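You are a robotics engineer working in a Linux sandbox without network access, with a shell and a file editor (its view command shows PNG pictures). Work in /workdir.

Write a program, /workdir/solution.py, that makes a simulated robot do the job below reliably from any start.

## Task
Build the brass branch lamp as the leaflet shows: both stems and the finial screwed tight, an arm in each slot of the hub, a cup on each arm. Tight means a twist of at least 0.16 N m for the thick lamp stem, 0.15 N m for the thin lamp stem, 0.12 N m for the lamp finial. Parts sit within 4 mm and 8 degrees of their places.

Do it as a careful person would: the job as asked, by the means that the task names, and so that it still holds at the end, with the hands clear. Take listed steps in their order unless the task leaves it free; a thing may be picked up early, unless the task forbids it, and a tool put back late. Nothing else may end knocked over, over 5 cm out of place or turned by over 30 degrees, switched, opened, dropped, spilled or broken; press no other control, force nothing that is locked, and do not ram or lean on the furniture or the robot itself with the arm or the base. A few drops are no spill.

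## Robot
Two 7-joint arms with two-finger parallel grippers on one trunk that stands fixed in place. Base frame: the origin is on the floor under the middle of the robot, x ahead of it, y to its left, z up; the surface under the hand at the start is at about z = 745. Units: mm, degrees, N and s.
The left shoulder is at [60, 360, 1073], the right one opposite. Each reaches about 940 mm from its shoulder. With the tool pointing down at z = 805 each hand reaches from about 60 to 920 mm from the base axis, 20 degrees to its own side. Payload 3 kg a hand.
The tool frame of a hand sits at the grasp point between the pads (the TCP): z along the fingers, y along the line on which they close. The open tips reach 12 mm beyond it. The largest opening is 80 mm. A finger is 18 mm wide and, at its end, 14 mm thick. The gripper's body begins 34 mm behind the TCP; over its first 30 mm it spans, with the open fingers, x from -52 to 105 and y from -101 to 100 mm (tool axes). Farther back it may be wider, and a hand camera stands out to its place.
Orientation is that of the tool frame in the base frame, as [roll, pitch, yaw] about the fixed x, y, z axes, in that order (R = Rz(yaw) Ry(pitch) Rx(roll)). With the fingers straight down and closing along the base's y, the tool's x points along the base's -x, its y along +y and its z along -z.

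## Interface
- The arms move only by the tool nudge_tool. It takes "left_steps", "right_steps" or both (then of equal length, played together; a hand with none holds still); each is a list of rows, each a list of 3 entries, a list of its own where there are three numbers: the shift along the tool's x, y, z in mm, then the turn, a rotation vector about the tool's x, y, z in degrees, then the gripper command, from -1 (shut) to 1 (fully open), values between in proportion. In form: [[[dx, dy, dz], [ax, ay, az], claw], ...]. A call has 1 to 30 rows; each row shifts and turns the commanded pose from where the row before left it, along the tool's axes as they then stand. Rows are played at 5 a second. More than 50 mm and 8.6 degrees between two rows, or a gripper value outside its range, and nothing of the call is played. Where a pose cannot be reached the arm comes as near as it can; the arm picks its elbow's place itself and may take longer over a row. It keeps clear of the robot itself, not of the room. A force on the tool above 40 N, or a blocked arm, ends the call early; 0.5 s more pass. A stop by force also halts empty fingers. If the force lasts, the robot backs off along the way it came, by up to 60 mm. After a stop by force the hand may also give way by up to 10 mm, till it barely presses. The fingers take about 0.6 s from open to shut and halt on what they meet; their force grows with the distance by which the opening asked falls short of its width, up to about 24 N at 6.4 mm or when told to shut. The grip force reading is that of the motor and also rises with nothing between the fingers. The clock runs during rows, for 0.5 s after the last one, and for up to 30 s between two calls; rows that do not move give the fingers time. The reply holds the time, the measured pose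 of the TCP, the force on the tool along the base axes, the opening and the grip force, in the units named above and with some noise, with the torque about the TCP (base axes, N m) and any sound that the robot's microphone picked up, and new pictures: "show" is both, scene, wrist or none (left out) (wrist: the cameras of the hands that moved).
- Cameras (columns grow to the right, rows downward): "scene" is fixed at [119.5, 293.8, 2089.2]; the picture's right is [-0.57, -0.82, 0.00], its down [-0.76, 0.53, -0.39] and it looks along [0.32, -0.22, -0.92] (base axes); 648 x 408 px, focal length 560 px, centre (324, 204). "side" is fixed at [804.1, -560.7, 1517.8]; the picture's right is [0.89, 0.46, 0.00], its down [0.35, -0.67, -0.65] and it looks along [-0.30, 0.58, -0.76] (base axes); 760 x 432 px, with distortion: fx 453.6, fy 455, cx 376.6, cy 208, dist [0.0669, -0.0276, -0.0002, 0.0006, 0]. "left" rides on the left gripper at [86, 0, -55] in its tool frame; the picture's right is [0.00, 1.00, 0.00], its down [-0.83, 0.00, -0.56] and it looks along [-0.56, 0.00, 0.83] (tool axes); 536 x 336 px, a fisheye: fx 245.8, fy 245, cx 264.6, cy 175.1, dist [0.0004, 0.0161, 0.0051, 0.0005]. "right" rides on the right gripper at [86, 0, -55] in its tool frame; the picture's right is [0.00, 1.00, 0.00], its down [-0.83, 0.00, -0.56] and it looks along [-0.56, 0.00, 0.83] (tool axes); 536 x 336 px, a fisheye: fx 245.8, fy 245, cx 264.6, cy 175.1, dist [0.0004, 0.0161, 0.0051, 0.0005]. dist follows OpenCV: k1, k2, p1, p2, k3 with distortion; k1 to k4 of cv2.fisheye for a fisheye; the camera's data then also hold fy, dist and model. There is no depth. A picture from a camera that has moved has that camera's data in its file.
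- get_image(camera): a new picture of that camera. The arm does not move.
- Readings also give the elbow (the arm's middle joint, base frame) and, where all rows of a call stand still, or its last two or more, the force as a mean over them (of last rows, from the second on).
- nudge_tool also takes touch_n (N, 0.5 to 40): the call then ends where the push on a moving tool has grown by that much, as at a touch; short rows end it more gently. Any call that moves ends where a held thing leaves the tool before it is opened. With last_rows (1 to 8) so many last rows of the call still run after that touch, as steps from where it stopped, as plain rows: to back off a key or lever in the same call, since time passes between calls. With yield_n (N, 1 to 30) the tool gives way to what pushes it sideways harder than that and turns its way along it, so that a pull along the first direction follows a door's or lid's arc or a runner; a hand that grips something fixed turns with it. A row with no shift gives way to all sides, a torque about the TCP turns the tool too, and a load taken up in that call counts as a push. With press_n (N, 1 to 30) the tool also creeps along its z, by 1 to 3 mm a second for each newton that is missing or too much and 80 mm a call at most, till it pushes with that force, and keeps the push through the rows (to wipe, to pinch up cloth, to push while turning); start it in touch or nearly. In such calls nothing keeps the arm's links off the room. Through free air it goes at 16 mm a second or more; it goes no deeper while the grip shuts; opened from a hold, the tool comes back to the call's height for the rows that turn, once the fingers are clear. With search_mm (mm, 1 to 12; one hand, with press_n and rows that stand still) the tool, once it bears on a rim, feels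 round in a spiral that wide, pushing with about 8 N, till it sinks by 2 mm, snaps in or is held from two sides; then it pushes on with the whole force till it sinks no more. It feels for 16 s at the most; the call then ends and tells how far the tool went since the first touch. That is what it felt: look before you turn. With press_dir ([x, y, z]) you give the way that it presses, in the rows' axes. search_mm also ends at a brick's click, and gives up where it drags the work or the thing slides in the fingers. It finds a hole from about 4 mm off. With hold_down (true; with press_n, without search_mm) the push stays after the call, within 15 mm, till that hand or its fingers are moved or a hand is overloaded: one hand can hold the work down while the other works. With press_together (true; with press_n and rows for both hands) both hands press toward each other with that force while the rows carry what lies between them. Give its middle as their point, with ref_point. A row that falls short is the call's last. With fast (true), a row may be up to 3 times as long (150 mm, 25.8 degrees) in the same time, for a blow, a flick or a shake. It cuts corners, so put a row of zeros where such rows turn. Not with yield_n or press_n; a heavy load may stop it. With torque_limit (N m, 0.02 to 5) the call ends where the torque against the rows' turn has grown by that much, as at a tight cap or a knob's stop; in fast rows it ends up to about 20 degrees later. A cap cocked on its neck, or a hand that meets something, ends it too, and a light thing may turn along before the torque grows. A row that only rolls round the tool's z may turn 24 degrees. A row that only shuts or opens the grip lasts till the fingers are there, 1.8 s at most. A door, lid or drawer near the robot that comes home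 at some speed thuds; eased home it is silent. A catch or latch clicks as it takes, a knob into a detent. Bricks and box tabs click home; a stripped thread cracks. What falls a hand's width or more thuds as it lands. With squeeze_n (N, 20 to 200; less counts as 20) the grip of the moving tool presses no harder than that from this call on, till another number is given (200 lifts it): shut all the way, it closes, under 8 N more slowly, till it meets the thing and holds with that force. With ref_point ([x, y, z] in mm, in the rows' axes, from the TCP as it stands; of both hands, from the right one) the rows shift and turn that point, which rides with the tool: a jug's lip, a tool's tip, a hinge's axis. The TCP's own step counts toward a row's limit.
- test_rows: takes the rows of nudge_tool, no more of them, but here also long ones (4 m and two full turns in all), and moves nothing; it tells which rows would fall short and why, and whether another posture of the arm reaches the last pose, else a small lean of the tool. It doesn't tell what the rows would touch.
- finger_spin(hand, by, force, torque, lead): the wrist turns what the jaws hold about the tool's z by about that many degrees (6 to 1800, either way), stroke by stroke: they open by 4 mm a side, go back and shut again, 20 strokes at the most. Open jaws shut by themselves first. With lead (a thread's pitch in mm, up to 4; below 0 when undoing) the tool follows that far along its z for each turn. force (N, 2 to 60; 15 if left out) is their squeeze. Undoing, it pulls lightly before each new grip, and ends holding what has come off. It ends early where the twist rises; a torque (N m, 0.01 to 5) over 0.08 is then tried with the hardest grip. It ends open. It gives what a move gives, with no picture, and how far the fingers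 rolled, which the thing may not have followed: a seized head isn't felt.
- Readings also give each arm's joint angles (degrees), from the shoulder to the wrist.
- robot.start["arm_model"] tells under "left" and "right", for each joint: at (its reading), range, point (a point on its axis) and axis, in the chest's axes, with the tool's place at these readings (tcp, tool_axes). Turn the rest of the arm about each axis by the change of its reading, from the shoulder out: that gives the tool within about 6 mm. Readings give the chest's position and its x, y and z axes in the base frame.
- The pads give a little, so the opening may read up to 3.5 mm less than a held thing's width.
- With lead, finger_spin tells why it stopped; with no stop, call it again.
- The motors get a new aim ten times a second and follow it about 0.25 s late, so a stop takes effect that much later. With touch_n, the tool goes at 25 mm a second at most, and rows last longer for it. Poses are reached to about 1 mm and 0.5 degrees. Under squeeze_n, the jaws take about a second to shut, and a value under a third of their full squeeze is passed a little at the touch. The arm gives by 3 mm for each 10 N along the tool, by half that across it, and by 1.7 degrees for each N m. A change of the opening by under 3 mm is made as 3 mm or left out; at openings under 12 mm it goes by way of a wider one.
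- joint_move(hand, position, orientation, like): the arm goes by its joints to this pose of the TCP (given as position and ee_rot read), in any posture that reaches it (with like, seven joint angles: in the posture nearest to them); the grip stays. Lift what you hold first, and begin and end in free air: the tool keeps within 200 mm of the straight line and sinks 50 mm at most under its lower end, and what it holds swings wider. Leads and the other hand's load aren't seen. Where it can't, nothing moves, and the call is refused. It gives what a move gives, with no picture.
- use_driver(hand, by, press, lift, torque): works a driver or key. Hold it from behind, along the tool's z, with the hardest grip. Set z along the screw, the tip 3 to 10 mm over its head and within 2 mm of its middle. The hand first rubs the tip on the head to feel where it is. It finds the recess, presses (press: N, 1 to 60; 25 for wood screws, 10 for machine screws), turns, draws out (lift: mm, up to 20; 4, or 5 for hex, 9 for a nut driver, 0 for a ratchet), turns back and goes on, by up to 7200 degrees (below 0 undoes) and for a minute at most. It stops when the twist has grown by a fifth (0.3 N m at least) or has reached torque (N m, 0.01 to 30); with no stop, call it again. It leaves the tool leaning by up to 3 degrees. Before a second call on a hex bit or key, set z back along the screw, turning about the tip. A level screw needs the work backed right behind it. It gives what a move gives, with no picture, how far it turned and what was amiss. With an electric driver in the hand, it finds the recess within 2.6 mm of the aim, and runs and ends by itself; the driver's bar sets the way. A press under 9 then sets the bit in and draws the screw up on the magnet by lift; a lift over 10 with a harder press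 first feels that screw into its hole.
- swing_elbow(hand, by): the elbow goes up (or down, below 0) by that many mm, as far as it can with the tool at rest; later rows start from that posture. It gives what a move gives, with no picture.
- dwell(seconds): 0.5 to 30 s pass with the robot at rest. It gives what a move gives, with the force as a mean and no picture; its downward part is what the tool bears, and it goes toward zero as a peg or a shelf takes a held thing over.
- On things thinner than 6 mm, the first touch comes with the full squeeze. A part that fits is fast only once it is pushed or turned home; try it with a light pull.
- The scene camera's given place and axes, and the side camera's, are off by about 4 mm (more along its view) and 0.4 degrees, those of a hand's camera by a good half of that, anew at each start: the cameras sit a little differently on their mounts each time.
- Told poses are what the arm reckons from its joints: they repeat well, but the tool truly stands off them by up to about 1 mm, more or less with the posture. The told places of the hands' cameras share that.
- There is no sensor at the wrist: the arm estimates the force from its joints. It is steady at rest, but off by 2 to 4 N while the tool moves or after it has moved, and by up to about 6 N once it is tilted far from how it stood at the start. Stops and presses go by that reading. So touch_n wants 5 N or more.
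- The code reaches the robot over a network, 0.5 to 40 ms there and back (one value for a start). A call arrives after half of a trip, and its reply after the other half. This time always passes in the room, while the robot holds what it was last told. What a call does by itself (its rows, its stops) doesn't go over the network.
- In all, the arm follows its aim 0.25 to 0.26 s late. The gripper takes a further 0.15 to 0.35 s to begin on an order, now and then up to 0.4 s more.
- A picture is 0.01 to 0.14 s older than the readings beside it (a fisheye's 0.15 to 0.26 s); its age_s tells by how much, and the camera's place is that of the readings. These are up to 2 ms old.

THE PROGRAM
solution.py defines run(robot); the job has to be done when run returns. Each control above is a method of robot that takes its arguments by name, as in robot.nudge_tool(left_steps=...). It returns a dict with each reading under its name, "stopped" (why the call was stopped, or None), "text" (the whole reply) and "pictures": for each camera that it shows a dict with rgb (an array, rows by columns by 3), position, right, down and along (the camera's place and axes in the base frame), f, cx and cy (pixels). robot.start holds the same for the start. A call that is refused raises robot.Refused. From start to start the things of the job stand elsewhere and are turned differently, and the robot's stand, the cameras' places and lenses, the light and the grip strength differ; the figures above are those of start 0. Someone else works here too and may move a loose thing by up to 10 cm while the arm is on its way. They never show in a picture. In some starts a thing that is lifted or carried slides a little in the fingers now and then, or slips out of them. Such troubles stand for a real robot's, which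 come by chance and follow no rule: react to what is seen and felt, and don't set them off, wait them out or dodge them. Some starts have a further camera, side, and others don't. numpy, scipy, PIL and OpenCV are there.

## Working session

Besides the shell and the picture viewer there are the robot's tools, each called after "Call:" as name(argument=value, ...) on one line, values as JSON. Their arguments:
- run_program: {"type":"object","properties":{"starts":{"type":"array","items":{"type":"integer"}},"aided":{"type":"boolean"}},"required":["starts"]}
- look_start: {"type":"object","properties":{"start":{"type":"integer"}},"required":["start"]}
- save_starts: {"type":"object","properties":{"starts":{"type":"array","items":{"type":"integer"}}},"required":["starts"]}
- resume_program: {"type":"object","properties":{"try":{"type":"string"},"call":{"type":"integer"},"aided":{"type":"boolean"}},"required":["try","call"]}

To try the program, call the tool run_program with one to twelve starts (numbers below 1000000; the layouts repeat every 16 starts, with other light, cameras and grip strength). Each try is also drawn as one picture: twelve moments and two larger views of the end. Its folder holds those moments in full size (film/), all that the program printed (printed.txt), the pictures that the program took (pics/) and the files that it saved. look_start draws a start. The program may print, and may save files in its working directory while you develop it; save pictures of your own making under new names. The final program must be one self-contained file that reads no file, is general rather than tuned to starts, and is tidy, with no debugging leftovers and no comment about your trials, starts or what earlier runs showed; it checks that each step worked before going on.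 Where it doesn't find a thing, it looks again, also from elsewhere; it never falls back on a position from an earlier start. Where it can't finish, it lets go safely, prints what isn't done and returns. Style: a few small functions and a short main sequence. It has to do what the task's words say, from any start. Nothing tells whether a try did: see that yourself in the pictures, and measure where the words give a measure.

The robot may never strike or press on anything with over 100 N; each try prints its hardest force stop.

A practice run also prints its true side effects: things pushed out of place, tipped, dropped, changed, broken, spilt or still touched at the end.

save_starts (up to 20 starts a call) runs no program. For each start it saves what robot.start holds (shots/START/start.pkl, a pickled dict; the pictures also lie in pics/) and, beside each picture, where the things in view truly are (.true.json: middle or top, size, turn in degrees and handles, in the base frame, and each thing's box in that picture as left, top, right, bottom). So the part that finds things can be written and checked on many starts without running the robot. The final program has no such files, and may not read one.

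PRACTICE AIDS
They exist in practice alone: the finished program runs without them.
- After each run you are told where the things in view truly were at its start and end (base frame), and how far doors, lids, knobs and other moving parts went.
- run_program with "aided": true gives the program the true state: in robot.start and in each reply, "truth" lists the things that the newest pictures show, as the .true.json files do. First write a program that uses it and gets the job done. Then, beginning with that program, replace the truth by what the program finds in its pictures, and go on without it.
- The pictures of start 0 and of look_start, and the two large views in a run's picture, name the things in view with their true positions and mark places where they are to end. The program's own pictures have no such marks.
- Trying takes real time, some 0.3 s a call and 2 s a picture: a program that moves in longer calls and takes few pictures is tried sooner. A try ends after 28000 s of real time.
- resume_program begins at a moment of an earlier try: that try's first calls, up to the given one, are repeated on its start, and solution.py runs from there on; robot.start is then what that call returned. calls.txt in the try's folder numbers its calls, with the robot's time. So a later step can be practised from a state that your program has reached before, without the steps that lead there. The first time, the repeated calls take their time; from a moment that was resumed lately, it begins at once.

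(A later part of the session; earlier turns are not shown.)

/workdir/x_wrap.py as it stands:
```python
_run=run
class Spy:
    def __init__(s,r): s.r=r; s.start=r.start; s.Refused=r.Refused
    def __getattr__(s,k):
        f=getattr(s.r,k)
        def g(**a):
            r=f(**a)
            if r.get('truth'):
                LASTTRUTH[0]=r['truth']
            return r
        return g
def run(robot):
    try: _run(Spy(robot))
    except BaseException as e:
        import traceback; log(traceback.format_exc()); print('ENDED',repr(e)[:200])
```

View /tmp/a.png

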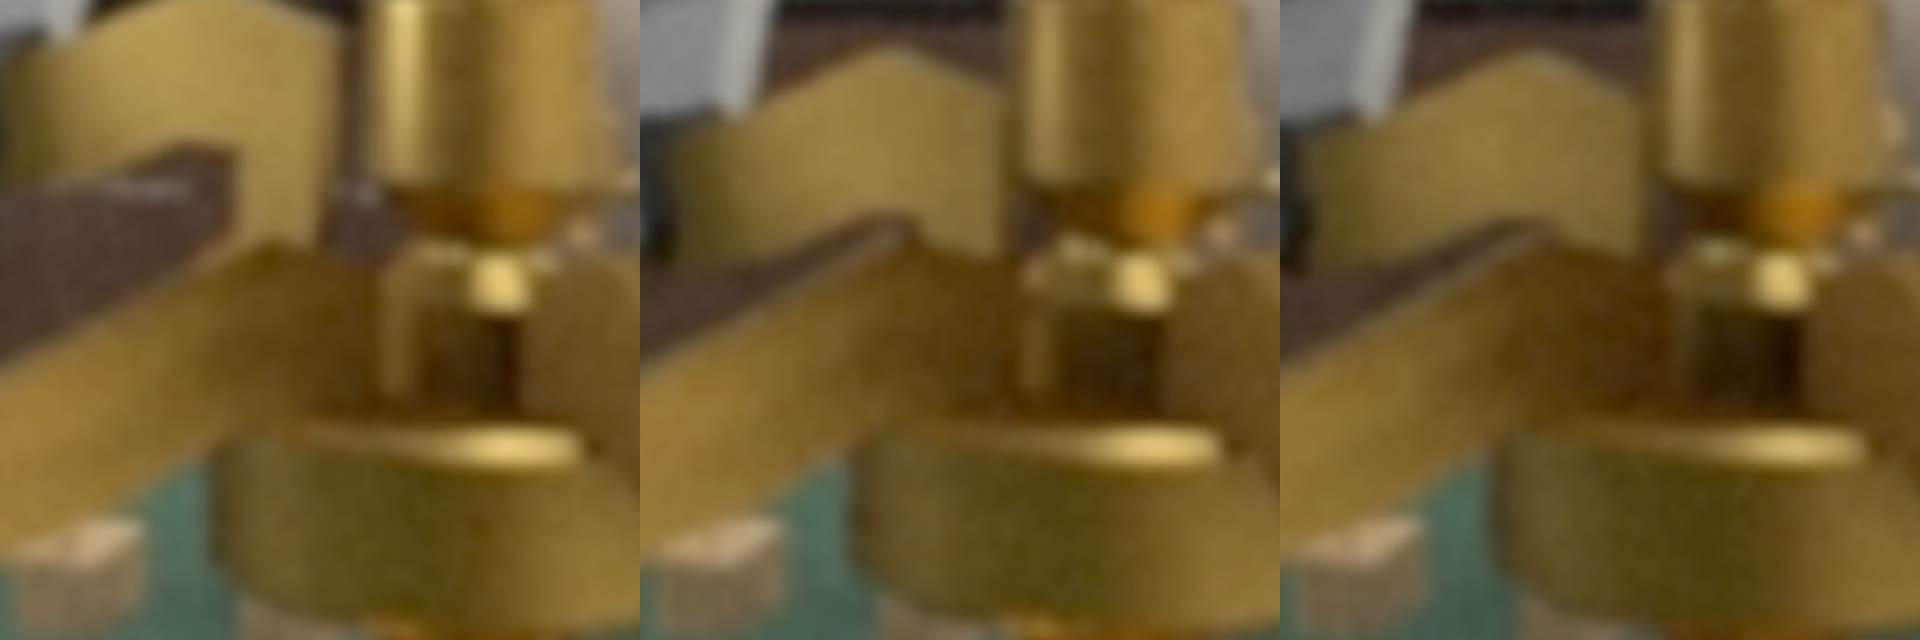

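```bash
cd /workdir; ls; wc -l src/*; cat build.py; cat fn.sh
```

```text
alldiag.sh
allmock.sh
build.py
cam.py
dev.py
dev_hand.py
devlog.py
diag.py
ed.py
exp.py
fl.sh
fn.sh
fuzz.py
fz.sh
holdstat.py
lg.sh
log.txt
mkresume.py
mock.py
model11.py
mont.py
old
pics
runs
shots
solution.py
src
start0
t1.py
t10.py
t11.py
t12.py
t13.py
t14.py
t15.py
t16.py
t17.py
t18.py
t2.py
t3.py
t4.py
t5.py
t6.py
t7.py
t8.py
t9.py
tr.py
v
x_few.py
x_first.py
x_jm.py
x_resume.py
x_seq.py
x_survey.py
x_wrap.py
   87 src/a_geom.py
  130 src/b_shapes.py
  156 src/c_vision.py
  149 src/d_search.py
   69 src/e_kin.py
   54 src/f_body.py
  137 src/g_hand.py
  196 src/h_bench.py
  139 src/i_plan.py
  194 src/j_carry.py
  233 src/k_fit.py
  155 src/l_main.py
 1699 total
"""python3 build.py dev|final [extra.py]  -> solution.py"""
import glob,sys,re
mode=sys.argv[1]
files=sorted(glob.glob('/workdir/src/*.py'))
if mode=='final':
    text=''.join(l for f in files for l in open(f) if '#DEV' not in l)
else:
    text=open(files[0]).read()+open('/workdir/devlog.py').read()+''.join(open(f).read() for f in files[1:])
    for f in sys.argv[2:]+['/workdir/x_wrap.py']: text+='\n'+open(f).read()
compile(text,'solution.py','exec')
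open('/workdir/solution.py','w').write(text); print(len(text.split('\n')),'lines')
f () 
{ 
    sed -n "$2,$3p" runs/$1/log.txt | sed -e 's/  */ /g' -e 's/np.float64//g' -e 's/\([0-9]\.[0-9][0-9]\)[0-9]\{3,\}/\1/g' -e 's/ M \[[^]]*\]//' -e 's/stops so far: [0-9]*, the hardest at [0-9]* N//' | grep -v "PIC.*\]$\|travel vias" | cut -c1-${4:-220}
}
```

```bash
cd /workdir; cat src/k_fit.py src/l_main.py
```

```text
# ---------------------------------------------------------------- looking at the lamp

def fit_lamp(bench, views, doubt, pivot):
    """The fit of the lamp as a whole."""
    foot = bench.lamp[0]
    outline = Outline([apply(inverse(foot.pose) @ part.pose, piece) for part in bench.lamp for piece in part.shape.pieces])
    result = locate(outline, foot.pose, views, doubt, pivot)
    log("  lamp", views[0].hand.name, "support %.2f" % result.support, result.merit, "moved", (result.pose - foot.pose)[:3, 3], "to", result.pose[:2, 3])  #DEV
    return result


def find_lamp(bench, views):
    """Corrects where the lamp stands."""
    result = views and fit_lamp(bench, views, [4, 4, 0.01, 0.01, 0.01, 0.01], bench.lamp[0].pose)
    if not result or result.support < 0.4:
        raise Trouble("the lamp is not seen where it was")
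    bench.lamp[0].put(result.pose)


def aligned(bench, view):
    """A view, corrected by the lamp in it: the arms reckon their places a little differently, and the lamp may give."""
    result = fit_lamp(bench, [view], [2, 2, 1, 0.15, 0.15, 0.15], view.frame)
    if result.support > 0.4:
        view.told = bench.lamp[0].pose @ inverse(result.pose) @ view.told
    return view


def find_slots(bench, views):
    """Corrects how the hub is turned, by its slots and by the arms in them, which have some play."""
    arms, marks = [place for place in bench.places if place.shape is ARM], copy(SLOTS)
    marks.outlines = [Outline([apply(arm.offset, piece) for piece in ARM.pieces]) if arm in bench.lamp else Outline([slot], True)
                      for arm, slot in zip(arms, SLOTS.pieces)]
    hub = arms[0].carrier
    fits = [fit(marks, hub.pose @ turn(Z, yaw), views, [0.3, 0.3, 0.05, 0.01, 0.01, 6], hub.pose) for yaw in range(-32, 33, 8)]
    best = max(fits, key=lambda result: result.merit)
    log("  slots", [(round(f.support, 2), round(rotation_vector(inverse(hub.pose) @ f.pose)[2], 1)) for f in fits])  #DEV
    if best.support < 0.25:
        raise Trouble("the hub's slots are not seen")
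    yaw = rotation_vector(inverse(hub.pose) @ best.pose)[2]
    if abs(yaw) > 2 * any(arm in bench.lamp for arm in arms):
        hub.put(hub.pose @ turn(Z, yaw), hub.carrier)
    tru(hub)  #DEV


def height_over(part, goal):
    return apply(part.pose - goal, part.shape.tip)[2]


def on_lamp(shape, goal, views, height=0):
    """The fit of a part at its place on the lamp, or so high above that place."""
    doubt = [0.4, 0.4, 3, 0.7, 1.5, 1.5] if shape is ARM else [0.4, 0.4, 3, 1.5, 1.5, 8]
    guesses = shift(z=np.unique([0, np.clip(round(height), 0, shape.entry)])) @ goal
    result = max((locate(shape, guess, views, doubt, guess @ shift(*shape.tip)) for guess in guesses), key=lambda one: one.merit)
    off = inverse(goal) @ result.pose  #DEV
    log("  seated?", shape.name, "support %.2f" % result.support, result.merit, off[:3, 3], rotation_vector(off))  #DEV
    tru(Part(shape, result.pose))  #DEV
    return result


def sits(result, goal):
    off = inverse(goal) @ result.pose
    return result.support > 0.45 and -4.5 < off[2, 3] < 3 and off[2, 2] > 0.993


def sight_costs(target, tools, obstacles, spare):
    """What distance and hindrances cost the camera at these poses; what is within spare of the target does not hinder."""
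    rays = (tools @ MOUNT)[:, :3, 3] - target
    beams = as_balls(target + (rays / norm(rays)[:, None])[:, None] * np.arange(spare, 150, 9)[:, None])
    return norm(rays) / 60 + np.clip(12 - ball_room(beams, np.vstack(obstacles)), 0, None) / 2


def look_at_lamp(bench):
    """Looks at the lamp from both sides."""
    views = []
    for hand, heading in zip(bench.hands, (-60, 60)):
        eye = apply(bench.lamp[0].pose @ turn(Z, heading), (-165, 0, 255))
        views += peek_from(bench, hand, eye, heading, 42)
    find_lamp(bench, views)
    return views


def look_closely(bench, place):
    """Looks at a place on the lamp with each hand, from close by."""
    target = apply(place.pose, place.shape.middle)
    tools = sights(target, range(0, 360, 20), (25, 40, 55), (150, 190, 240))
    costs = sight_costs(target, tools, [as_balls(part.cloud[::2]) for part in bench.lamp if part not in (place, place.carrier)], 30)
    costs += 4 * (place.shape is ARM) * ((tools @ MOUNT)[:, :3, 2] @ place.pose[:3, 0]) ** 2
    return [aligned(bench, view) for hand in bench.hands for view in peek(bench, hand, tools, costs)]


def watch(bench, hand, way, joints):
    """Brings the other hand to where its camera sees from the side what this one seats; returns that view in a list."""
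    watcher, tip = hand.other, apply(way[1] @ hand.part.offset, hand.part.shape.tip)
    if watcher.width < 75:
        watcher.grip(80)
    tools = sights(tip, range(0, 360, 15), (10, 20, 30), (160, 190, 220, 260), (-5, 10, 24))
    tools = tools[tools[:, 2, 2] < -0.62]
    rays = (tools @ MOUNT)[:, :3, 3] - tip
    rays /= norm(rays)[:, None]
    costs = sight_costs(tip, tools, [hand_balls(way[1], hand.width), *(as_balls(part.cloud[::2]) for part in bench.lamp)], 15)
    costs += 4 * rays[:, 2] + 5 * (rays @ way[1, :3, 0]) ** 2
    body = [as_balls(apply(tool, BODY_SKIN[::5]), 20) for tool in way]
    return peek(bench, watcher, tools, costs, np.vstack([*body, *hand.chain.links(joints), hand.balls()]) + [0, 0, 0, 12])


# ---------------------------------------------------------------- seating parts

SWEEP = np.array([(x, y * way, 0) for x, way in ((0, 1), (0.6, -1), (-0.6, 1)) for y in (1, 0, -1)] + [(0, 0, 0)])


def rocked(shape, place, angle):
    """A part's pose, turned about its tip so that the outer end of an arm comes up."""
    return place @ shift(*shape.tip) @ turn(Y, -angle) @ shift(*-shape.tip)


def check_aim(hand, look):
    """Measures the hold from the side; a clear tilt counts only if the hand's own camera agrees."""
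    before = hand.part.offset
    if check_hold(hand, look()) and gap(before, hand.part.offset)[1] < 2.5:
        return True
    hand.part.offset = before
    return check_hold(hand, look(own=True))


def insert(hand, goal, look, radius):
    """Aims the held part and feels for the way onto its carrier; tells whether it has gone in."""
    part, shape = hand.part, hand.part.shape
    aim = rocked(shape, goal, 2 * (shape is ARM))   # an arm jams if its outer end hangs down
    hand.move(aim @ shift(4 * (shape is ARM), 0, shape.entry + HOVER) @ hand.grasp, 15)
    if not check_aim(hand, look):
        return False
    hand.aim = between(hand.aim, hand.pose, 0.5)
    hand.go(shift(z=shape.entry + 2) @ aim @ hand.grasp)
    target = shift(z=max(shape.entry - 6, shape.thread - 0.5)) @ aim @ hand.grasp
    short = hand.feel(target, 2)
    if short > 1.2:
        hand.play(shift(*(radius * SWEEP @ goal[:3, :3].T + max(short - 1.5, 0) * Z).T) @ target)
        hand.feel(target, 2)
    log("  short %.1f, then at %.1f" % (short, height_over(part, goal)))  #DEV
    check_aim(hand, look)
    log("  tip off", apply(inverse(goal) @ part.pose, shape.tip) - shape.tip, "entry", shape.entry)  #DEV
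    return height_over(part, goal) < shape.entry - (0.4 if shape.thread else 3)


def press_home(hand, goal):
    """Pushes a part that has gone in the rest of the way down, and rocks it where it jams."""
    part = hand.part
    for _ in range(3 if part.shape is ARM else 1):
        if hand.feel(shift(z=-max(height_over(part, goal), 0) - 1) @ hand.aim, 2, 9) < 2:
            break
        hand.go(rocked(part.shape, part.pose, 2.5) @ hand.grasp)
    log("  pressed to %.1f" % height_over(part, goal))  #DEV


def settle(bench, hand, goal, eyes):
    """Presses the held part home and lets go, and grips it again while it is seen to stay high; tells whether it sits."""
    part = hand.part
    for attempt in range(3):
        press_home(hand, goal)
        release(hand)
        result = on_lamp(part.shape, goal, [aligned(bench, eye.look()) for eye in eyes], height_over(part, goal))
        if sits(result, goal):
            return True
        if attempt == 2 or result.support < 0.45 or not close_on(hand, part, hand.hold):
            return False
        hand.part = part
        part.put(result.pose, hand)
        hand.go(rocked(part.shape, part.pose, 3 * (part.shape is ARM)) @ hand.grasp)


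def snug(hand):
    """A last twist with the full grip, till the fingers slip; it also draws up the threads below."""
    opening = hand.opening
    hand.grip(0)
    hand.play(hand.aim @ turn(Z, np.arange(2, 15, 2)), still=2, torque_limit=0.6)
    loaded = hand.torque[2]  #DEV
    hand.grip(opening)
    log("  TWIST %.2f" % (loaded - hand.torque[2]))  #DEV


def screw(bench, hand, goal):
    """Screws the held part down its stud; tells whether, after some turns, the twist rose above what it needs."""
    part, turned = release(hand), 0
    park(bench, hand.other)
    heading = np.degrees(np.arctan2(hand.pose[1, 1], hand.pose[0, 1])) - 90
    hand.move(pose(position=(*goal[:2, 3], hand.pose[2, 3])) @ turn(Z, heading) @ DOWN)
    for margin in (1.5, 1.5, 1.5, 1.25, 1.1):   # a weak grip slips before the larger margin is reached
        reply = hand.read(hand.robot.finger_spin(hand=hand.name, by=1440, force=15, torque=margin * part.shape.twist, lead=1.25))
        hand.aim, hand.opening = hand.pose, float(hand.width)
        turned += abs(reply["fingers rolled"])
        if "rose to the torque" in reply["text"] and turned > 600:
            snug(hand)
            return True
        if "hold nothing" in reply["text"]:
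            hand.grip(part.shape.widths[0] + 2 * PLAY)
            break
    return False


def seat(bench, hand, place):
    """Seats the held part in its place, under the eye of the other hand, and lets go of it."""
    shape = place.shape
    _, (goal,), (way,), (joints,) = seating_ways(bench, hand, shape, place.pose, hand.grasp[None], hand.width)
    place.put(goal, place.carrier)
    log("seat", shape.name, hand.name, brief(goal))  #DEV
    park(bench, hand.other)
    travel(bench, hand, way[0], joints[0])
    views = [hand.look()]
    find_lamp(bench, views)
    check_hold(hand, views)
    side = [aligned(bench, view) for view in watch(bench, hand, way, joints)]
    if not check_hold(hand, views + side) or gap(goal @ hand.grasp, way[2])[1] > 12:
        raise Trouble(f"the {shape.name} has slid in the fingers")
    goal = (on_lamp(ARM, place.carrier.pose, views + side) if shape is CUP else place.carrier).pose @ place.offset

    def look(own=shape in (CUP, HUB)):   # from the side, a finger hides most of a cup, and the hub's top mirrors the room
        return [aligned(bench, hand.other.look()) for _ in side] + ([hand.look()] if own or not side else [])

    try:
        if not any(insert(hand, goal, look, radius) for radius in (1.5, 2.2, 1.2)):
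            raise Trouble(f"the {shape.name} does not go in")
    except Trouble:
        hand.feel(shift(z=(way[1] - hand.pose)[2, 3]) @ hand.aim, 5, 15)
        hand.feel(way[0], 10, 12)
        raise
    seated = screw(bench, hand, goal) if shape.thread else settle(bench, hand, goal, bench.hands if side else [hand])
    if seated:
        bench.lamp.append(place)
    let_go(hand)
    if not seated:
        raise Trouble(f"the {shape.name} does not sit right")


# ---------------------------------------------------------------- the job

def free_hands(bench):
    """Backs the hands away from whatever they are close to, and sets down what they hold."""
    for hand in bench.hands:
        hand.play(still=2)
        if hand.empty:
            release(hand)
        balls = np.vstack([bench.obstacles(hand.part), hand.other.balls()])
        if hand.pose[2, 3] < BOARD + 40 or hand_room(hand.pose[None], hand.width, balls)[0] < 12:
            hand.feel(LIFT @ hand.aim if hand.part else hand.aim @ BACK[2], 10, 12)
    for hand in bench.hands:
        if hand.part:
            put_down(bench, hand)


def find_strays(bench):
    """Looks for missing parts on the lamp itself, at the places that they were meant for."""
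    views = []
    for place in bench.vacant():
        if bench.missing(place.shape) and (place.carrier in bench.lamp or place.shape is CUP and len(bench.lamp) > len(COLUMN)):
            views = views or look_at_lamp(bench)
            result = on_lamp(place.shape, place.pose, views)
            if sits(result, place.pose) and result.support > 0.55 and place.carrier in bench.lamp:
                bench.lamp.append(place)
                bench.slack += [place] * bool(place.shape.thread)
                continue
            result = max((locate(place.shape, shift(z=up) @ place.pose, views, ASKEW) for up in (4, place.shape.entry)),
                         key=lambda result: result.merit)
            if result.support > 0.55:
                bench.loose.append(Part(place.shape, result.pose))


def look_round(bench):
    """Finds the parts; while any is missing, looks again from elsewhere."""
    for aside in (0, 70, -70):
        survey(bench, aside)
        if bench.lamp:
            find_strays(bench)
        if not any(bench.missing(shape) for shape in KIT):
            return
    if not bench.lamp:
        raise Trouble("the foot is not found")


def draw_near(bench, hand):
    """Slides the lamp by its thick stem toward the robot, if its far side would be out of reach."""
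    foot = bench.lamp[0]
    moves = np.array([(-x, y, 0) for x in range(0, 46, 15) for y in (-20, 0, 20) if np.hypot(x, y) < 48])
    others = cKDTree(np.vstack([part.cloud for part in bench.loose] + [BLOCKS[:, :3] + (*bench.board, 0)])[:, :2])
    ends = foot.pose[:2, 3] + moves[:, :2]
    room = others.query(ends)[0]
    move = moves[np.argmin(np.maximum(ends[:, 0], 650) + norm(moves) / 20 - np.minimum(room, 110) / 3 + 99 * (room < 74))]
    log("draw near", move)  #DEV
    if move[0]:
        hand.feel(hand.aim @ inverse(BACK[2]), 10)
        hand.grip(0)
        hand.move(shift(*move) @ hand.aim, 5)
        foot.put(shift(*move) @ foot.pose)
        let_go(hand)


def turn_hub(bench, hub):
    """Chooses the turn of the hub at which the hands reach its slots most easily."""
    turns = hub.pose @ turn(Z, np.arange(0, 72, 6))
    tools = shift(z=30) @ turns[:, None, None] @ IN_SLOTS[:, None] @ ARM.grasps[1:3]
    awkward = np.min([hand.chain.reach(tools.reshape(-1, 4, 4))[1] for hand in bench.hands], 0)
    cost = np.minimum(awkward.reshape(tools.shape[:3]).min(2), 20).sum(1)
    log("hub turn", cost)  #DEV
    hub.put(turns[np.argmin(cost + np.roll(cost, 1) + np.roll(cost, -1))], hub.carrier)


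def mount(bench, place):
    hand = fetch(bench, place.shape, place.pose)
    seat(bench, hand, place)
    return hand


def build_column(bench):
    for place in bench.vacant():
        if place.shape is HUB:
            turn_hub(bench, place)
        if place.shape in COLUMN:
            hand = mount(bench, place)
            if place.shape is THICK:
                draw_near(bench, hand)
            checkpoint(bench)  #DEV


def build_branches(bench):
    """Mounts the arms from the farthest to the nearest, then the cups from left to right."""
    find_slots(bench, look_at_lamp(bench))
    for shape, axis in ((ARM, 0), (CUP, 1)):
        for place in sorted(bench.vacant(), key=lambda place: -place.pose[axis, 3]):
            if place.shape is shape:
                mount(bench, place)
                checkpoint(bench)  #DEV


def inspect(bench):
    """Looks over the arms and cups once more; one that does not sit right no longer counts as mounted."""
    views = look_at_lamp(bench)
    for part in [part for part in bench.lamp if part.shape in (ARM, CUP)]:
        if not (sits(on_lamp(part.shape, part.pose, views), part.pose)
                or sits(on_lamp(part.shape, part.pose, look_closely(bench, part)), part.pose)):
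            bench.lamp = [other for other in bench.lamp if part not in (other, other.carrier)]
            raise Trouble(f"one {part.shape.name} no longer sits right")


def build(bench):
    """Builds on from what stands; after trouble it looks round anew, as long as that leads further."""
    progress = []
    while len(progress) < 16 and progress.count(len(bench.lamp)) < 5:
        try:
            free_hands(bench)
            look_round(bench)
            build_column(bench)
            build_branches(bench)
            inspect(bench)
            return True
        except Exception as trouble:
            print("Setback:", trouble)
            log("UNEXPECTED", __import__("traceback").format_exc()) if not isinstance(trouble, Trouble) else None  #DEV
            log("TROUBLE", trouble)  #DEV
            on_trouble(bench)  #DEV
            progress.append(len(bench.lamp))
    return False


def clear_away(bench):
    """Empties and parks the hands; what cannot be set down in a chosen spot is lowered where it is."""
    with suppress(Exception):
        free_hands(bench)
    for hand in bench.hands:
        try:
            if hand.part:
                hand.feel(shift(z=TABLE - hand.pose[2, 3]) @ hand.aim)
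                let_go(hand)
            park(bench, hand)
        except Exception as trouble:
            print(f"Not done: the {hand.name} hand is not parked, as", trouble)


def run(robot):
    warnings.simplefilter("ignore")
    bench = Bench(robot)
    inspected = build(bench)
    clear_away(bench)
    faults = [f"{place.shape.name} missing" for place in bench.vacant()] + [f"{place.shape.name} may not be tight" for place in bench.slack]
    if faults or not inspected:
        print("Not done:", "; ".join(faults) or "the last check")
    else:
        print("The lamp is built.")
```

```bash
cd /workdir; cat src/a_geom.py src/b_shapes.py src/c_vision.py
```

```text
"""Builds the brass branch lamp in the leaflet's order.

Poses are 4 x 4 matrices in the base frame; lengths are in mm and angles in degrees.
"""
import time
import warnings
from collections import namedtuple
from contextlib import suppress
from copy import copy
from functools import cache
from itertools import product

import cv2
import numpy as np
from scipy.sparse.csgraph import dijkstra
from scipy.spatial import ConvexHull, cKDTree
from scipy.spatial.distance import cdist
from scipy.spatial.transform import Rotation

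X, Y, Z = np.eye(3)
TABLE, BOARD = 745, 753   # heights of the table and of the green board on it


class Trouble(Exception):
    """A step has not worked."""


# ---------------------------------------------------------------- poses

def pose(rotation=np.eye(3), position=(0, 0, 0)):
    rotation, position = np.asarray(rotation, float), np.asarray(position, float)
    out = np.zeros(np.broadcast_shapes(rotation.shape[:-2], position.shape[:-1]) + (4, 4))
    out[..., :3, :3], out[..., :3, 3], out[..., 3, 3] = rotation, position, 1
    return out


def shift(x=0, y=0, z=0):
    return pose(position=np.stack(np.broadcast_arrays(x, y, z), -1))


def turn(axis, angle=1):
    vector = np.multiply.outer(angle, axis)
    matrices = Rotation.from_rotvec(vector.reshape(-1, 3), degrees=True).as_matrix()
    return pose(matrices.reshape(vector.shape + (3,)))


def inverse(frame):
    return np.linalg.inv(frame)


def apply(frame, points):
    """One point, or rows of points, carried by a pose or by each of many poses."""
    moved = np.asarray(points) @ np.swapaxes(frame[..., :3, :3], -1, -2)
    return moved + (frame[..., :3, 3] if np.ndim(points) == 1 else frame[..., None, :3, 3])


def rotation_vector(frame):
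    return Rotation.from_matrix(frame[..., :3, :3]).as_rotvec(degrees=True)


def norm(vectors):
    return np.linalg.norm(vectors, axis=-1)


def gap(a, b):
    """The distance and the angle between two poses."""
    return norm(a[..., :3, 3] - b[..., :3, 3]), norm(rotation_vector(inverse(a) @ b))


def between(a, b, share):
    """The poses at these shares of the straight way from a to b."""
    path = a @ turn(rotation_vector(inverse(a) @ b), share)
    path[..., :3, 3] += np.multiply.outer(share, (b - a)[:3, 3])
    return path


def line(a, b, step=25):
    """Poses from a, left out, straight to b."""
    count = int(np.ceil(max(*np.divide(gap(a, b), (step, 8)), 1)))
    return between(a, b, np.arange(1, count + 1) / count)


def yaws(step):
    return turn(Z, np.arange(0, 360, step))


DOWN = turn(Y, 180)


# ---------------------------------------------------------------- shapes

def box(xs, ys, zs):
    return np.array([(x, y, z) for x in xs for y in ys for z in zs], float)


def lathe(profile, sides=24):
    """The convex pieces of a turned part, from its radii and heights."""
    run = np.diff(profile, axis=0)
    hollows = 1 + np.flatnonzero(run[:-1, 0] * run[1:, 1] < run[:-1, 1] * run[1:, 0])
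    ends, ring = [0, *hollows, len(run)], apply(yaws(360 / sides), X)
    return [np.vstack([r * ring + z * Z for r, z in profile[a:b + 1]]) for a, b in zip(ends, ends[1:])]


def plates(*outlines):
    return [np.array([(x, y, z) for x, z in corners for y in (-2.1, 2.1)]) for corners in outlines]


def skin(pieces, step):
    """Points on the surface of convex pieces, about a step apart."""
    random, points = np.random.default_rng(0), list(pieces)
    for piece in pieces:
        faces = piece[ConvexHull(piece).simplices]
        areas = norm(np.cross(faces[:, 1] - faces[:, 0], faces[:, 2] - faces[:, 0]))
        chosen = random.choice(len(faces), int(3 * areas.sum() / step ** 2), p=areas / areas.sum())
        points.append((random.dirichlet([0.6] * 3, len(chosen))[:, None] @ faces[chosen])[:, 0])
    points = np.vstack(points)
    return points[np.unique(np.floor(points / step), axis=0, return_index=True)[1]]


class Outline:
    """Convex pieces, as a camera sees them: brass, or dark on brass."""

    def __init__(self, pieces, dark=False):
        self.pieces, self.dark, self.corners = pieces, dark, np.vstack(pieces)
        ends = np.cumsum([len(piece) for piece in pieces])
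        self.spans = list(zip([0, *ends], ends))
        self.middle = (self.corners.min(0) + self.corners.max(0)) / 2
        self.outlines = [self]


class Shape(Outline):
    """A kind of part.

    rests:   its attitudes when it lies about; core is a point well inside it
    grasps:  poses of the tool on it and the widths there; seating counts the first ones, which may seat it
    step:    the turn about its axis after which it looks the same
    seat:    how far above its carrier it sits; entry is how far its tip goes into or over the carrier
    thread:  how far it is then screwed down; twist is the torque that it needs, in N m
    """

    def __init__(self, name, pieces, core, rests, grasps, seating=1, step=30, seat=0, entry=0, tip=(0, 0, 0),
                 thread=0, twist=0):
        super().__init__(pieces)
        self.name, self.core, self.rests, self.step = name, np.array(core, float), rests, step
        self.seat, self.entry, self.tip, self.thread, self.twist = seat, entry, np.array(tip), thread, twist
        self.cloud, self.turns = skin(pieces, 3.5), yaws(step)
        self.grasps, self.widths = (np.array(column) for column in zip(*grasps))
        self.seating = np.arange(len(grasps)) < seating


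def leaning(*angles):
    return list(turn(Y, np.array(angles)))


def across(height, width, *leans):
    """Grasps across a turned part: from its top (a lean of 0), its side or its bottom."""
    return [(shift(z=height) @ lean @ DOWN, width) for lean in leaning(*leans)]


def by_faces(x, z, *leans, sides=(0, 180)):
    """Grasps on the two faces of an arm, with the camera toward its tab (side 0) or toward its pin."""
    return [(shift(x, 0, z) @ lean @ turn(Z, side) @ DOWN, 4.2) for lean in leaning(*leans) for side in sides]


def by_edges(x, z, slope, width, *leans):
    """Grasps on two edges of an arm, from either face."""
    return [(shift(x, 0, z) @ turn(Y, slope) @ turn(X, face) @ shift(z=6) @ lean @ turn(Z, side) @ DOWN, width)
            for lean in leaning(*leans) for face in (90, -90) for side in (0, 180)]


FOOT = Shape("foot", lathe([(65.5, 0), (66.1, 5), (61, 8), (40, 14), (15, 26), (18, 28), (18, 32), (4.5, 32), (4.5, 41)], 48),
             (0, 0, 5), leaning(0), across(38, 36, 0))
THICK = Shape("thick stem", lathe([(17.9, 0), (17.9, 10.6), (9.6, 15.7), (16.1, 23), (16.1, 42.9), (9.1, 51), (16.9, 56.2),
                                   (16.9, 60.2), (3.9, 60.2), (3.9, 89.7)]),
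              (0, 0, 30), leaning(0, 90), across(61, 33.8, 0) + across(31, 32.2, -90, -72, 118),
              seat=32, entry=9, thread=5, twist=0.16)
HUB = Shape("hub", lathe([(29.8, 0), (29.8, 20), (28.1, 21.7)], 40),
            (0, 0, 11), leaning(0, 180), [(turn(Z, yaw) @ shift(z=16) @ DOWN, 60) for yaw in (0, 36)] + across(6, 60, 180),
            seating=2, step=72, seat=60, entry=30)
THIN = Shape("thin stem", lathe([(11.9, 0), (11.9, 10.5), (7.2, 16.5), (12.2, 23.7), (12.2, 43.5), (6.1, 52.1), (11, 59.3),
                                 (11, 62.5), (3, 62.5), (3, 94.2)]),
             (0, 0, 33), leaning(0, 90), across(66, 22, 0) + across(33, 24.5, -90, -72, 118),
             seat=22, entry=8, thread=6, twist=0.15)
DISH = Shape("dish", lathe([(20.6, 0), (30.7, 7.5), (37, 13.8)], 10) + lathe([(9, 0), (9, 24)]),
             (0, 0, 10), leaning(0, 180, 162), across(25, 18, 0) + across(7, 70, 180, 162),
             step=36, seat=62, entry=32)
FINIAL = Shape("finial", lathe([(8.8, 0), (8.8, 10.6), (6.2, 13.3), (12.2, 18.4), (12.2, 30), (3.9, 41.2), (1.2, 47.8)]),
               (0, 0, 24), leaning(0, 92), across(31.5, 24.5, 0) + across(3, 17.6, -90, -75, 118),
               seat=24, entry=8, thread=6, twist=0.12)
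CUP = Shape("cup", lathe([(12, 0), (12, 1.6), (6.5, 4), (6.5, 8)]) + lathe([(6.7, 8), (13.5, 12.1), (19.1, 18.9), (22, 26.6)], 10),
            (0, 0, 20), leaning(0, 180, 66), across(26, 42, 0) + across(-2, 24, 180, -66, -90, 90),
            step=36, seat=12, entry=10.5)

PIN = shift(x=32)   # where an arm carries its cup
ARM_SEATING = [grasp for x, z, lean in [(13, 1, 20), (11, 1, 24), (10, 1, 28), (8, 2, 33), (6, 3, 40)]
               for grasp in by_faces(x, z, lean, sides=[180])]
ARM = Shape("arm", plates([(-43, -3.9), (-43, -19.3), (-41.4, -22.5), (-34.4, -22.5), (-32.8, -19.3), (-32.8, -3.9)],
                          [(-43, -3.9), (-43, 10.4), (-28.2, 15.5), (-13.3, 10), (-23.9, -3.9)],
                          [(-23.9, -3.9), (-13.3, 10), (4.8, 4.6), (5.5, -12.8), (-10.8, -9.5)],
                          [(4.8, 4.6), (17.7, 5.5), (21.8, -8.9), (5.5, -12.8)],
                          [(17.7, 5.5), (24.7, 9.5), (37.3, 9.5), (36, 2.2), (21.8, -8.9)])
            + [apply(PIN, piece) for piece in lathe([(7.7, 9.5), (7.7, 12), (3, 12), (3, 20.2), (1.5, 22.4)], 16)],
            (-3, 0, -3), leaning(2, 14) + list(turn(Y, -4) @ turn(X, np.array([90, -90]))),
            ARM_SEATING + by_faces(8, 0, 0, 12) + by_faces(-24, 9, -45, sides=[0]) + by_faces(-36, 3, -100)
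            + by_faces(-28, 15, -14) + by_faces(-10, 6, -14)
            + by_edges(-37.9, -21, 90, 9.5, 0, 12, -25) + by_edges(-3, -2, 14, 17.5, 0, -20, 20) + by_edges(12, -3, -9, 16.5, 0)
            + by_edges(-24, 5, 12, 19, 0) + by_edges(32, 22, 90, 6, 0),
            seating=len(ARM_SEATING), step=360, entry=19.3, tip=(-38, 0, -22.5))

SLOTS = Outline(list(apply(yaws(72), box((15.2, 24.8), (-2.05, 2.05), [22]))), dark=True)
HUB.outlines.append(SLOTS)
IN_SLOTS = yaws(72) @ shift(58, 0, 25.2)   # the poses of the arms on the hub
FOOT_SPOT = np.array([20, 0])   # where the foot stands, from the board's middle
RACK = shift(np.arange(-120, 101, 55), 235, 0)   # the blocks that hold arms, from the board's middle
IN_RACK = RACK @ turn(Z, -90) @ shift(38, 0, 22.7) @ turn(Y, 2)
COLUMN = [THICK, HUB, THIN, DISH, FINIAL]
KIT = {FOOT: 1, DISH: 1, HUB: 1, THICK: 1, CUP: 5, THIN: 1, ARM: 5, FINIAL: 1}


# ---------------------------------------------------------------- pictures

MOUNT = pose(np.transpose([[0, 1, 0], [-0.829, 0, -0.559], [-0.559, 0, 0.829]]), [86, 0, -55])
BRASS_COLOUR = np.array([0.76, 0.6, 0.25])
BRASS, DARK = 3, 4   # a view's layers after red, green and blue
FAR = 2000

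# A fitted pose, the share of the outline that matches, and by how many the matching points outnumber the others.
Fit = namedtuple("Fit", "pose support merit")


def distance_to(boxes, eye, rays):
    """How far the rays of an eye go till they meet one of the boxes, other than its own housing."""
    rays, distance = np.float32(np.moveaxis(rays @ eye[:3, :3].T, -1, 0)), FAR
    for limits in np.float32(boxes - eye[:3, 3:]):
        ends = limits.T[..., None, None] / rays
        near, far = ends.min(0).max(0), ends.max(0).min(0)
        distance = np.minimum(distance, np.where((15 < near) & (near < far), near, FAR))
    return np.float32(distance)


class View:
    """One picture of a hand's camera; solids are the poses and boxes of the hands, which hide what lies behind them."""

    def __init__(self, picture, hand, solids=()):
        self.hand = hand
        self.told = pose(np.transpose([picture[k] for k in ("right", "down", "along")]), picture["position"])
        self.focal = np.array([picture["f"], picture["fy"]])
        self.centre = np.array([picture["cx"], picture["cy"]])
        self.bend = np.r_[picture["dist"][3::-1], 1]
        rgb = cv2.GaussianBlur(picture["rgb"].astype(np.float32), (0, 0), 0.5)
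        red, green, blue = cv2.split(rgb + 3)
        brass = 0.5 + (np.minimum(0.58 * green, 0.8 * green - 0.21 * red) - blue) / green / 0.2
        glare = np.min([(green - 215) / 25, (green - blue - 12) / 12, (15 - np.abs(green - red)) / 8 + 1], 0)
        dark = 2 - 3 * red / cv2.morphologyEx(red, cv2.MORPH_CLOSE, np.ones((21, 21)))
        self.layers = np.dstack([rgb, np.clip(np.maximum(brass, glare), 0, 1), np.clip(dark, 0, 1)])
        spots = (np.dstack(np.indices(green.shape)[::-1]) - self.centre) / self.focal
        self.depth = np.float32(FAR * (norm(spots) < 1.12))
        self.depth[[0, 1, -2, -1]] = self.depth[:, [0, 1, -2, -1]] = 0
        angles = norm(spots[::2, ::2])[..., None] + 1e-6
        bent = angles / np.polyval(self.bend, np.minimum(angles, 1.1) ** 2)
        rays = np.dstack([spots[::2, ::2] / angles * np.sin(bent), np.cos(bent)])
        for place, boxes in solids:
            self.depth = np.minimum(self.depth, cv2.resize(distance_to(boxes, inverse(place) @ self.frame, rays),
                                                           green.shape[::-1], interpolation=cv2.INTER_NEAREST))
        self.open = self.depth == FAR

    @property
    def frame(self):
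        return self.told @ self.hand.camera_error

    def project(self, points):
        frame = self.frame
        local = (points - frame[:3, 3]) @ frame[:3, :3]
        off = np.hypot(local[..., 0], local[..., 1]) + 1e-9
        angle = np.arctan2(off, local[..., 2])
        scale = angle * np.polyval(self.bend, np.minimum(angle, 1.4) ** 2) / off
        return self.centre + self.focal * local[..., :2] * scale[..., None]


def sample(layers, pixels):
    return cv2.remap(np.ascontiguousarray(layers), pixels.astype(np.float32), None, cv2.INTER_LINEAR)


def rim(view, shape, place):
    """Points on the outline of a shape, in its own frame, and their outward normals in the picture."""
    pixels = view.project(apply(place, shape.corners)).astype(np.float32)
    hulls = [first + cv2.convexHull(pixels[first:last], returnPoints=False)[:, 0] for first, last in shape.spans]
    tail, head = np.concatenate(hulls), np.concatenate([np.roll(hull, -1) for hull in hulls])
    run = pixels[head] - pixels[tail]
    length = norm(run) + 1e-9
    normals = run[:, ::-1] * [1, -1] / length[:, None]
    ends = np.cumsum(length)
    marks = np.arange(0, ends[-1], max(2, ends[-1] / 900))
    edge = np.searchsorted(ends, marks)
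    share = ((ends[edge] - marks) / length[edge])[:, None]
    spots = pixels[head[edge]] - share * run[edge]
    beyond = (spots + 0.2 * normals[edge]) @ normals.T - (pixels[tail] * normals).sum(1)
    starts = np.cumsum([0] + [len(hull) for hull in hulls[:-1]])
    points = share * shape.corners[tail[edge]] + (1 - share) * shape.corners[head[edge]]
    keep = np.maximum.reduceat(beyond, starts, axis=1).min(1) > 0
    keep &= norm(apply(place, points) - view.frame[:3, 3]) < sample(view.depth, np.rint(spots)[None])[0]
    return points[keep], normals[edge[keep]]


def find_edges(view, pixels, normals, reach, dark):
    """How far along each normal the shape ends, whether that edge is plain, and whether brass hides it."""
    offsets = np.arange(-reach - 2, reach + 2.1, 0.5)
    spots = pixels[:, None] + offsets[:, None] * normals[:, None]
    profile = sample(view.layers, spots)
    change = profile[:, 5:-3, :3] - profile[:, 3:-5, :3]
    gleam = 0 if dark else change @ BRASS_COLOUR
    change = np.sqrt(np.maximum((change ** 2).sum(2) - 0.9 * gleam ** 2, 0))
    inside = profile[..., DARK if dark else BRASS]
    step = np.maximum(inside[:, :-8], inside[:, 2:-6]) - np.minimum(inside[:, 8:], inside[:, 6:-2])
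    score = change / (change.max(1, keepdims=True) + 1e-6) * np.clip(2 * step - 0.4, 0, 1)
    score /= 1 + (offsets[4:-4] / (1.5 * reach)) ** 2
    best = np.clip(score.argmax(1), 1, score.shape[1] - 2)
    before, peak, after = (score[np.arange(len(best)), best + i] for i in (-1, 0, 1))
    fine = np.clip((after - before) / (2 * (2 * peak - before - after) + 1e-6), -1, 1)
    middle = len(offsets) // 2
    hidden = (profile[:, middle - 3:middle + 5, BRASS].min(1) > 0.5) & (not dark)
    return offsets[4 + best] + 0.5 * fine, peak > 0.3, hidden


def measure(view, shape, place, reach):
    """Weighted errors along an outline, their slopes and points, and how many points match and how many should."""
    local, normals = rim(view, shape, place)
    if not len(local) or shape.dark and apply(inverse(place), view.frame[:3, 3])[2] < 50:
        return np.zeros(0), np.zeros((0, 3)), np.zeros((0, 3)), 0, 0
    points = apply(place, local)
    pixels = view.project(points + np.vstack([np.zeros(3), 0.1 * np.eye(3)])[:, None])
    error, plain, hidden = find_edges(view, pixels[0], normals, reach, shape.dark)
    weight = plain / np.sqrt(1 + (error / (0.22 * reach)) ** 2) / (0.4 + 0.2 * reach)
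    weight *= np.clip(2.4 - 2 * np.abs(error) / reach, 0, 1)
    slopes = ((pixels[1:] - pixels[0]) * normals).sum(2).T / 0.1
    good = plain & (np.abs(error) < 1.3)
    measure.last = pixels[0], normals, error, weight   #DEV
    return weight * error, weight[:, None] * slopes, points, good.sum(), (good | ~hidden).sum()


def change_slopes(slopes, points, frame):
    """The slopes for shifts along and turns about a frame's axes."""
    turns = np.radians(np.cross(points - frame[:3, 3], slopes))
    return np.hstack([slopes @ frame[:3, :3], turns @ frame[:3, :3]])


def changed(change):
    return shift(*change[:3]) @ turn(change[3:])


def fit(shape, guess, views, doubt, pivot=None, start=np.zeros(6), reaches=(8, 6, 5, 4, 3, 3)):
    """Fits a shape to the views; doubt is the uncertainty of the guess along and about the axes of the pivot."""
    pivot = pose(position=apply(guess, shape.middle)) if pivot is None else pivot
    prior, change = np.diag(np.array([*doubt, 0.3]) ** -2), start   # the last unknown is by how much the shape looks too fat
    for reach in reaches:
        place = pivot @ changed(change) @ inverse(pivot) @ guess
        errors, slopes, points, good, seen = zip(*[measure(view, outline, place, reach)
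                                                   for view in views for outline in shape.outlines])
        slopes = np.vstack(slopes)
        slopes = np.c_[change_slopes(slopes, np.vstack(points), pivot @ shift(*change[:3])), norm(slopes)]
        change = change + np.linalg.solve(slopes.T @ slopes + prior, slopes.T @ np.concatenate(errors) - prior[:, :6] @ change)[:6]
    return Fit(pivot @ changed(change) @ inverse(pivot) @ guess, sum(good) / (sum(seen) + 12), 2 * sum(good) - sum(seen))


def locate(shape, guess, views, doubt, pivot=None):
    """Like fit, but where the outline matches badly it also starts from poses round the guess."""
    best = fit(shape, guess, views, doubt, pivot)
    for start in np.random.default_rng(0).uniform(-2.5, 2.5, (24, 6)) * doubt:
        if best.support > 0.72:
            break
        other = fit(shape, guess, views, doubt, pivot, start)
        best = other if other.merit > best.merit + 5 else best
    return best
```

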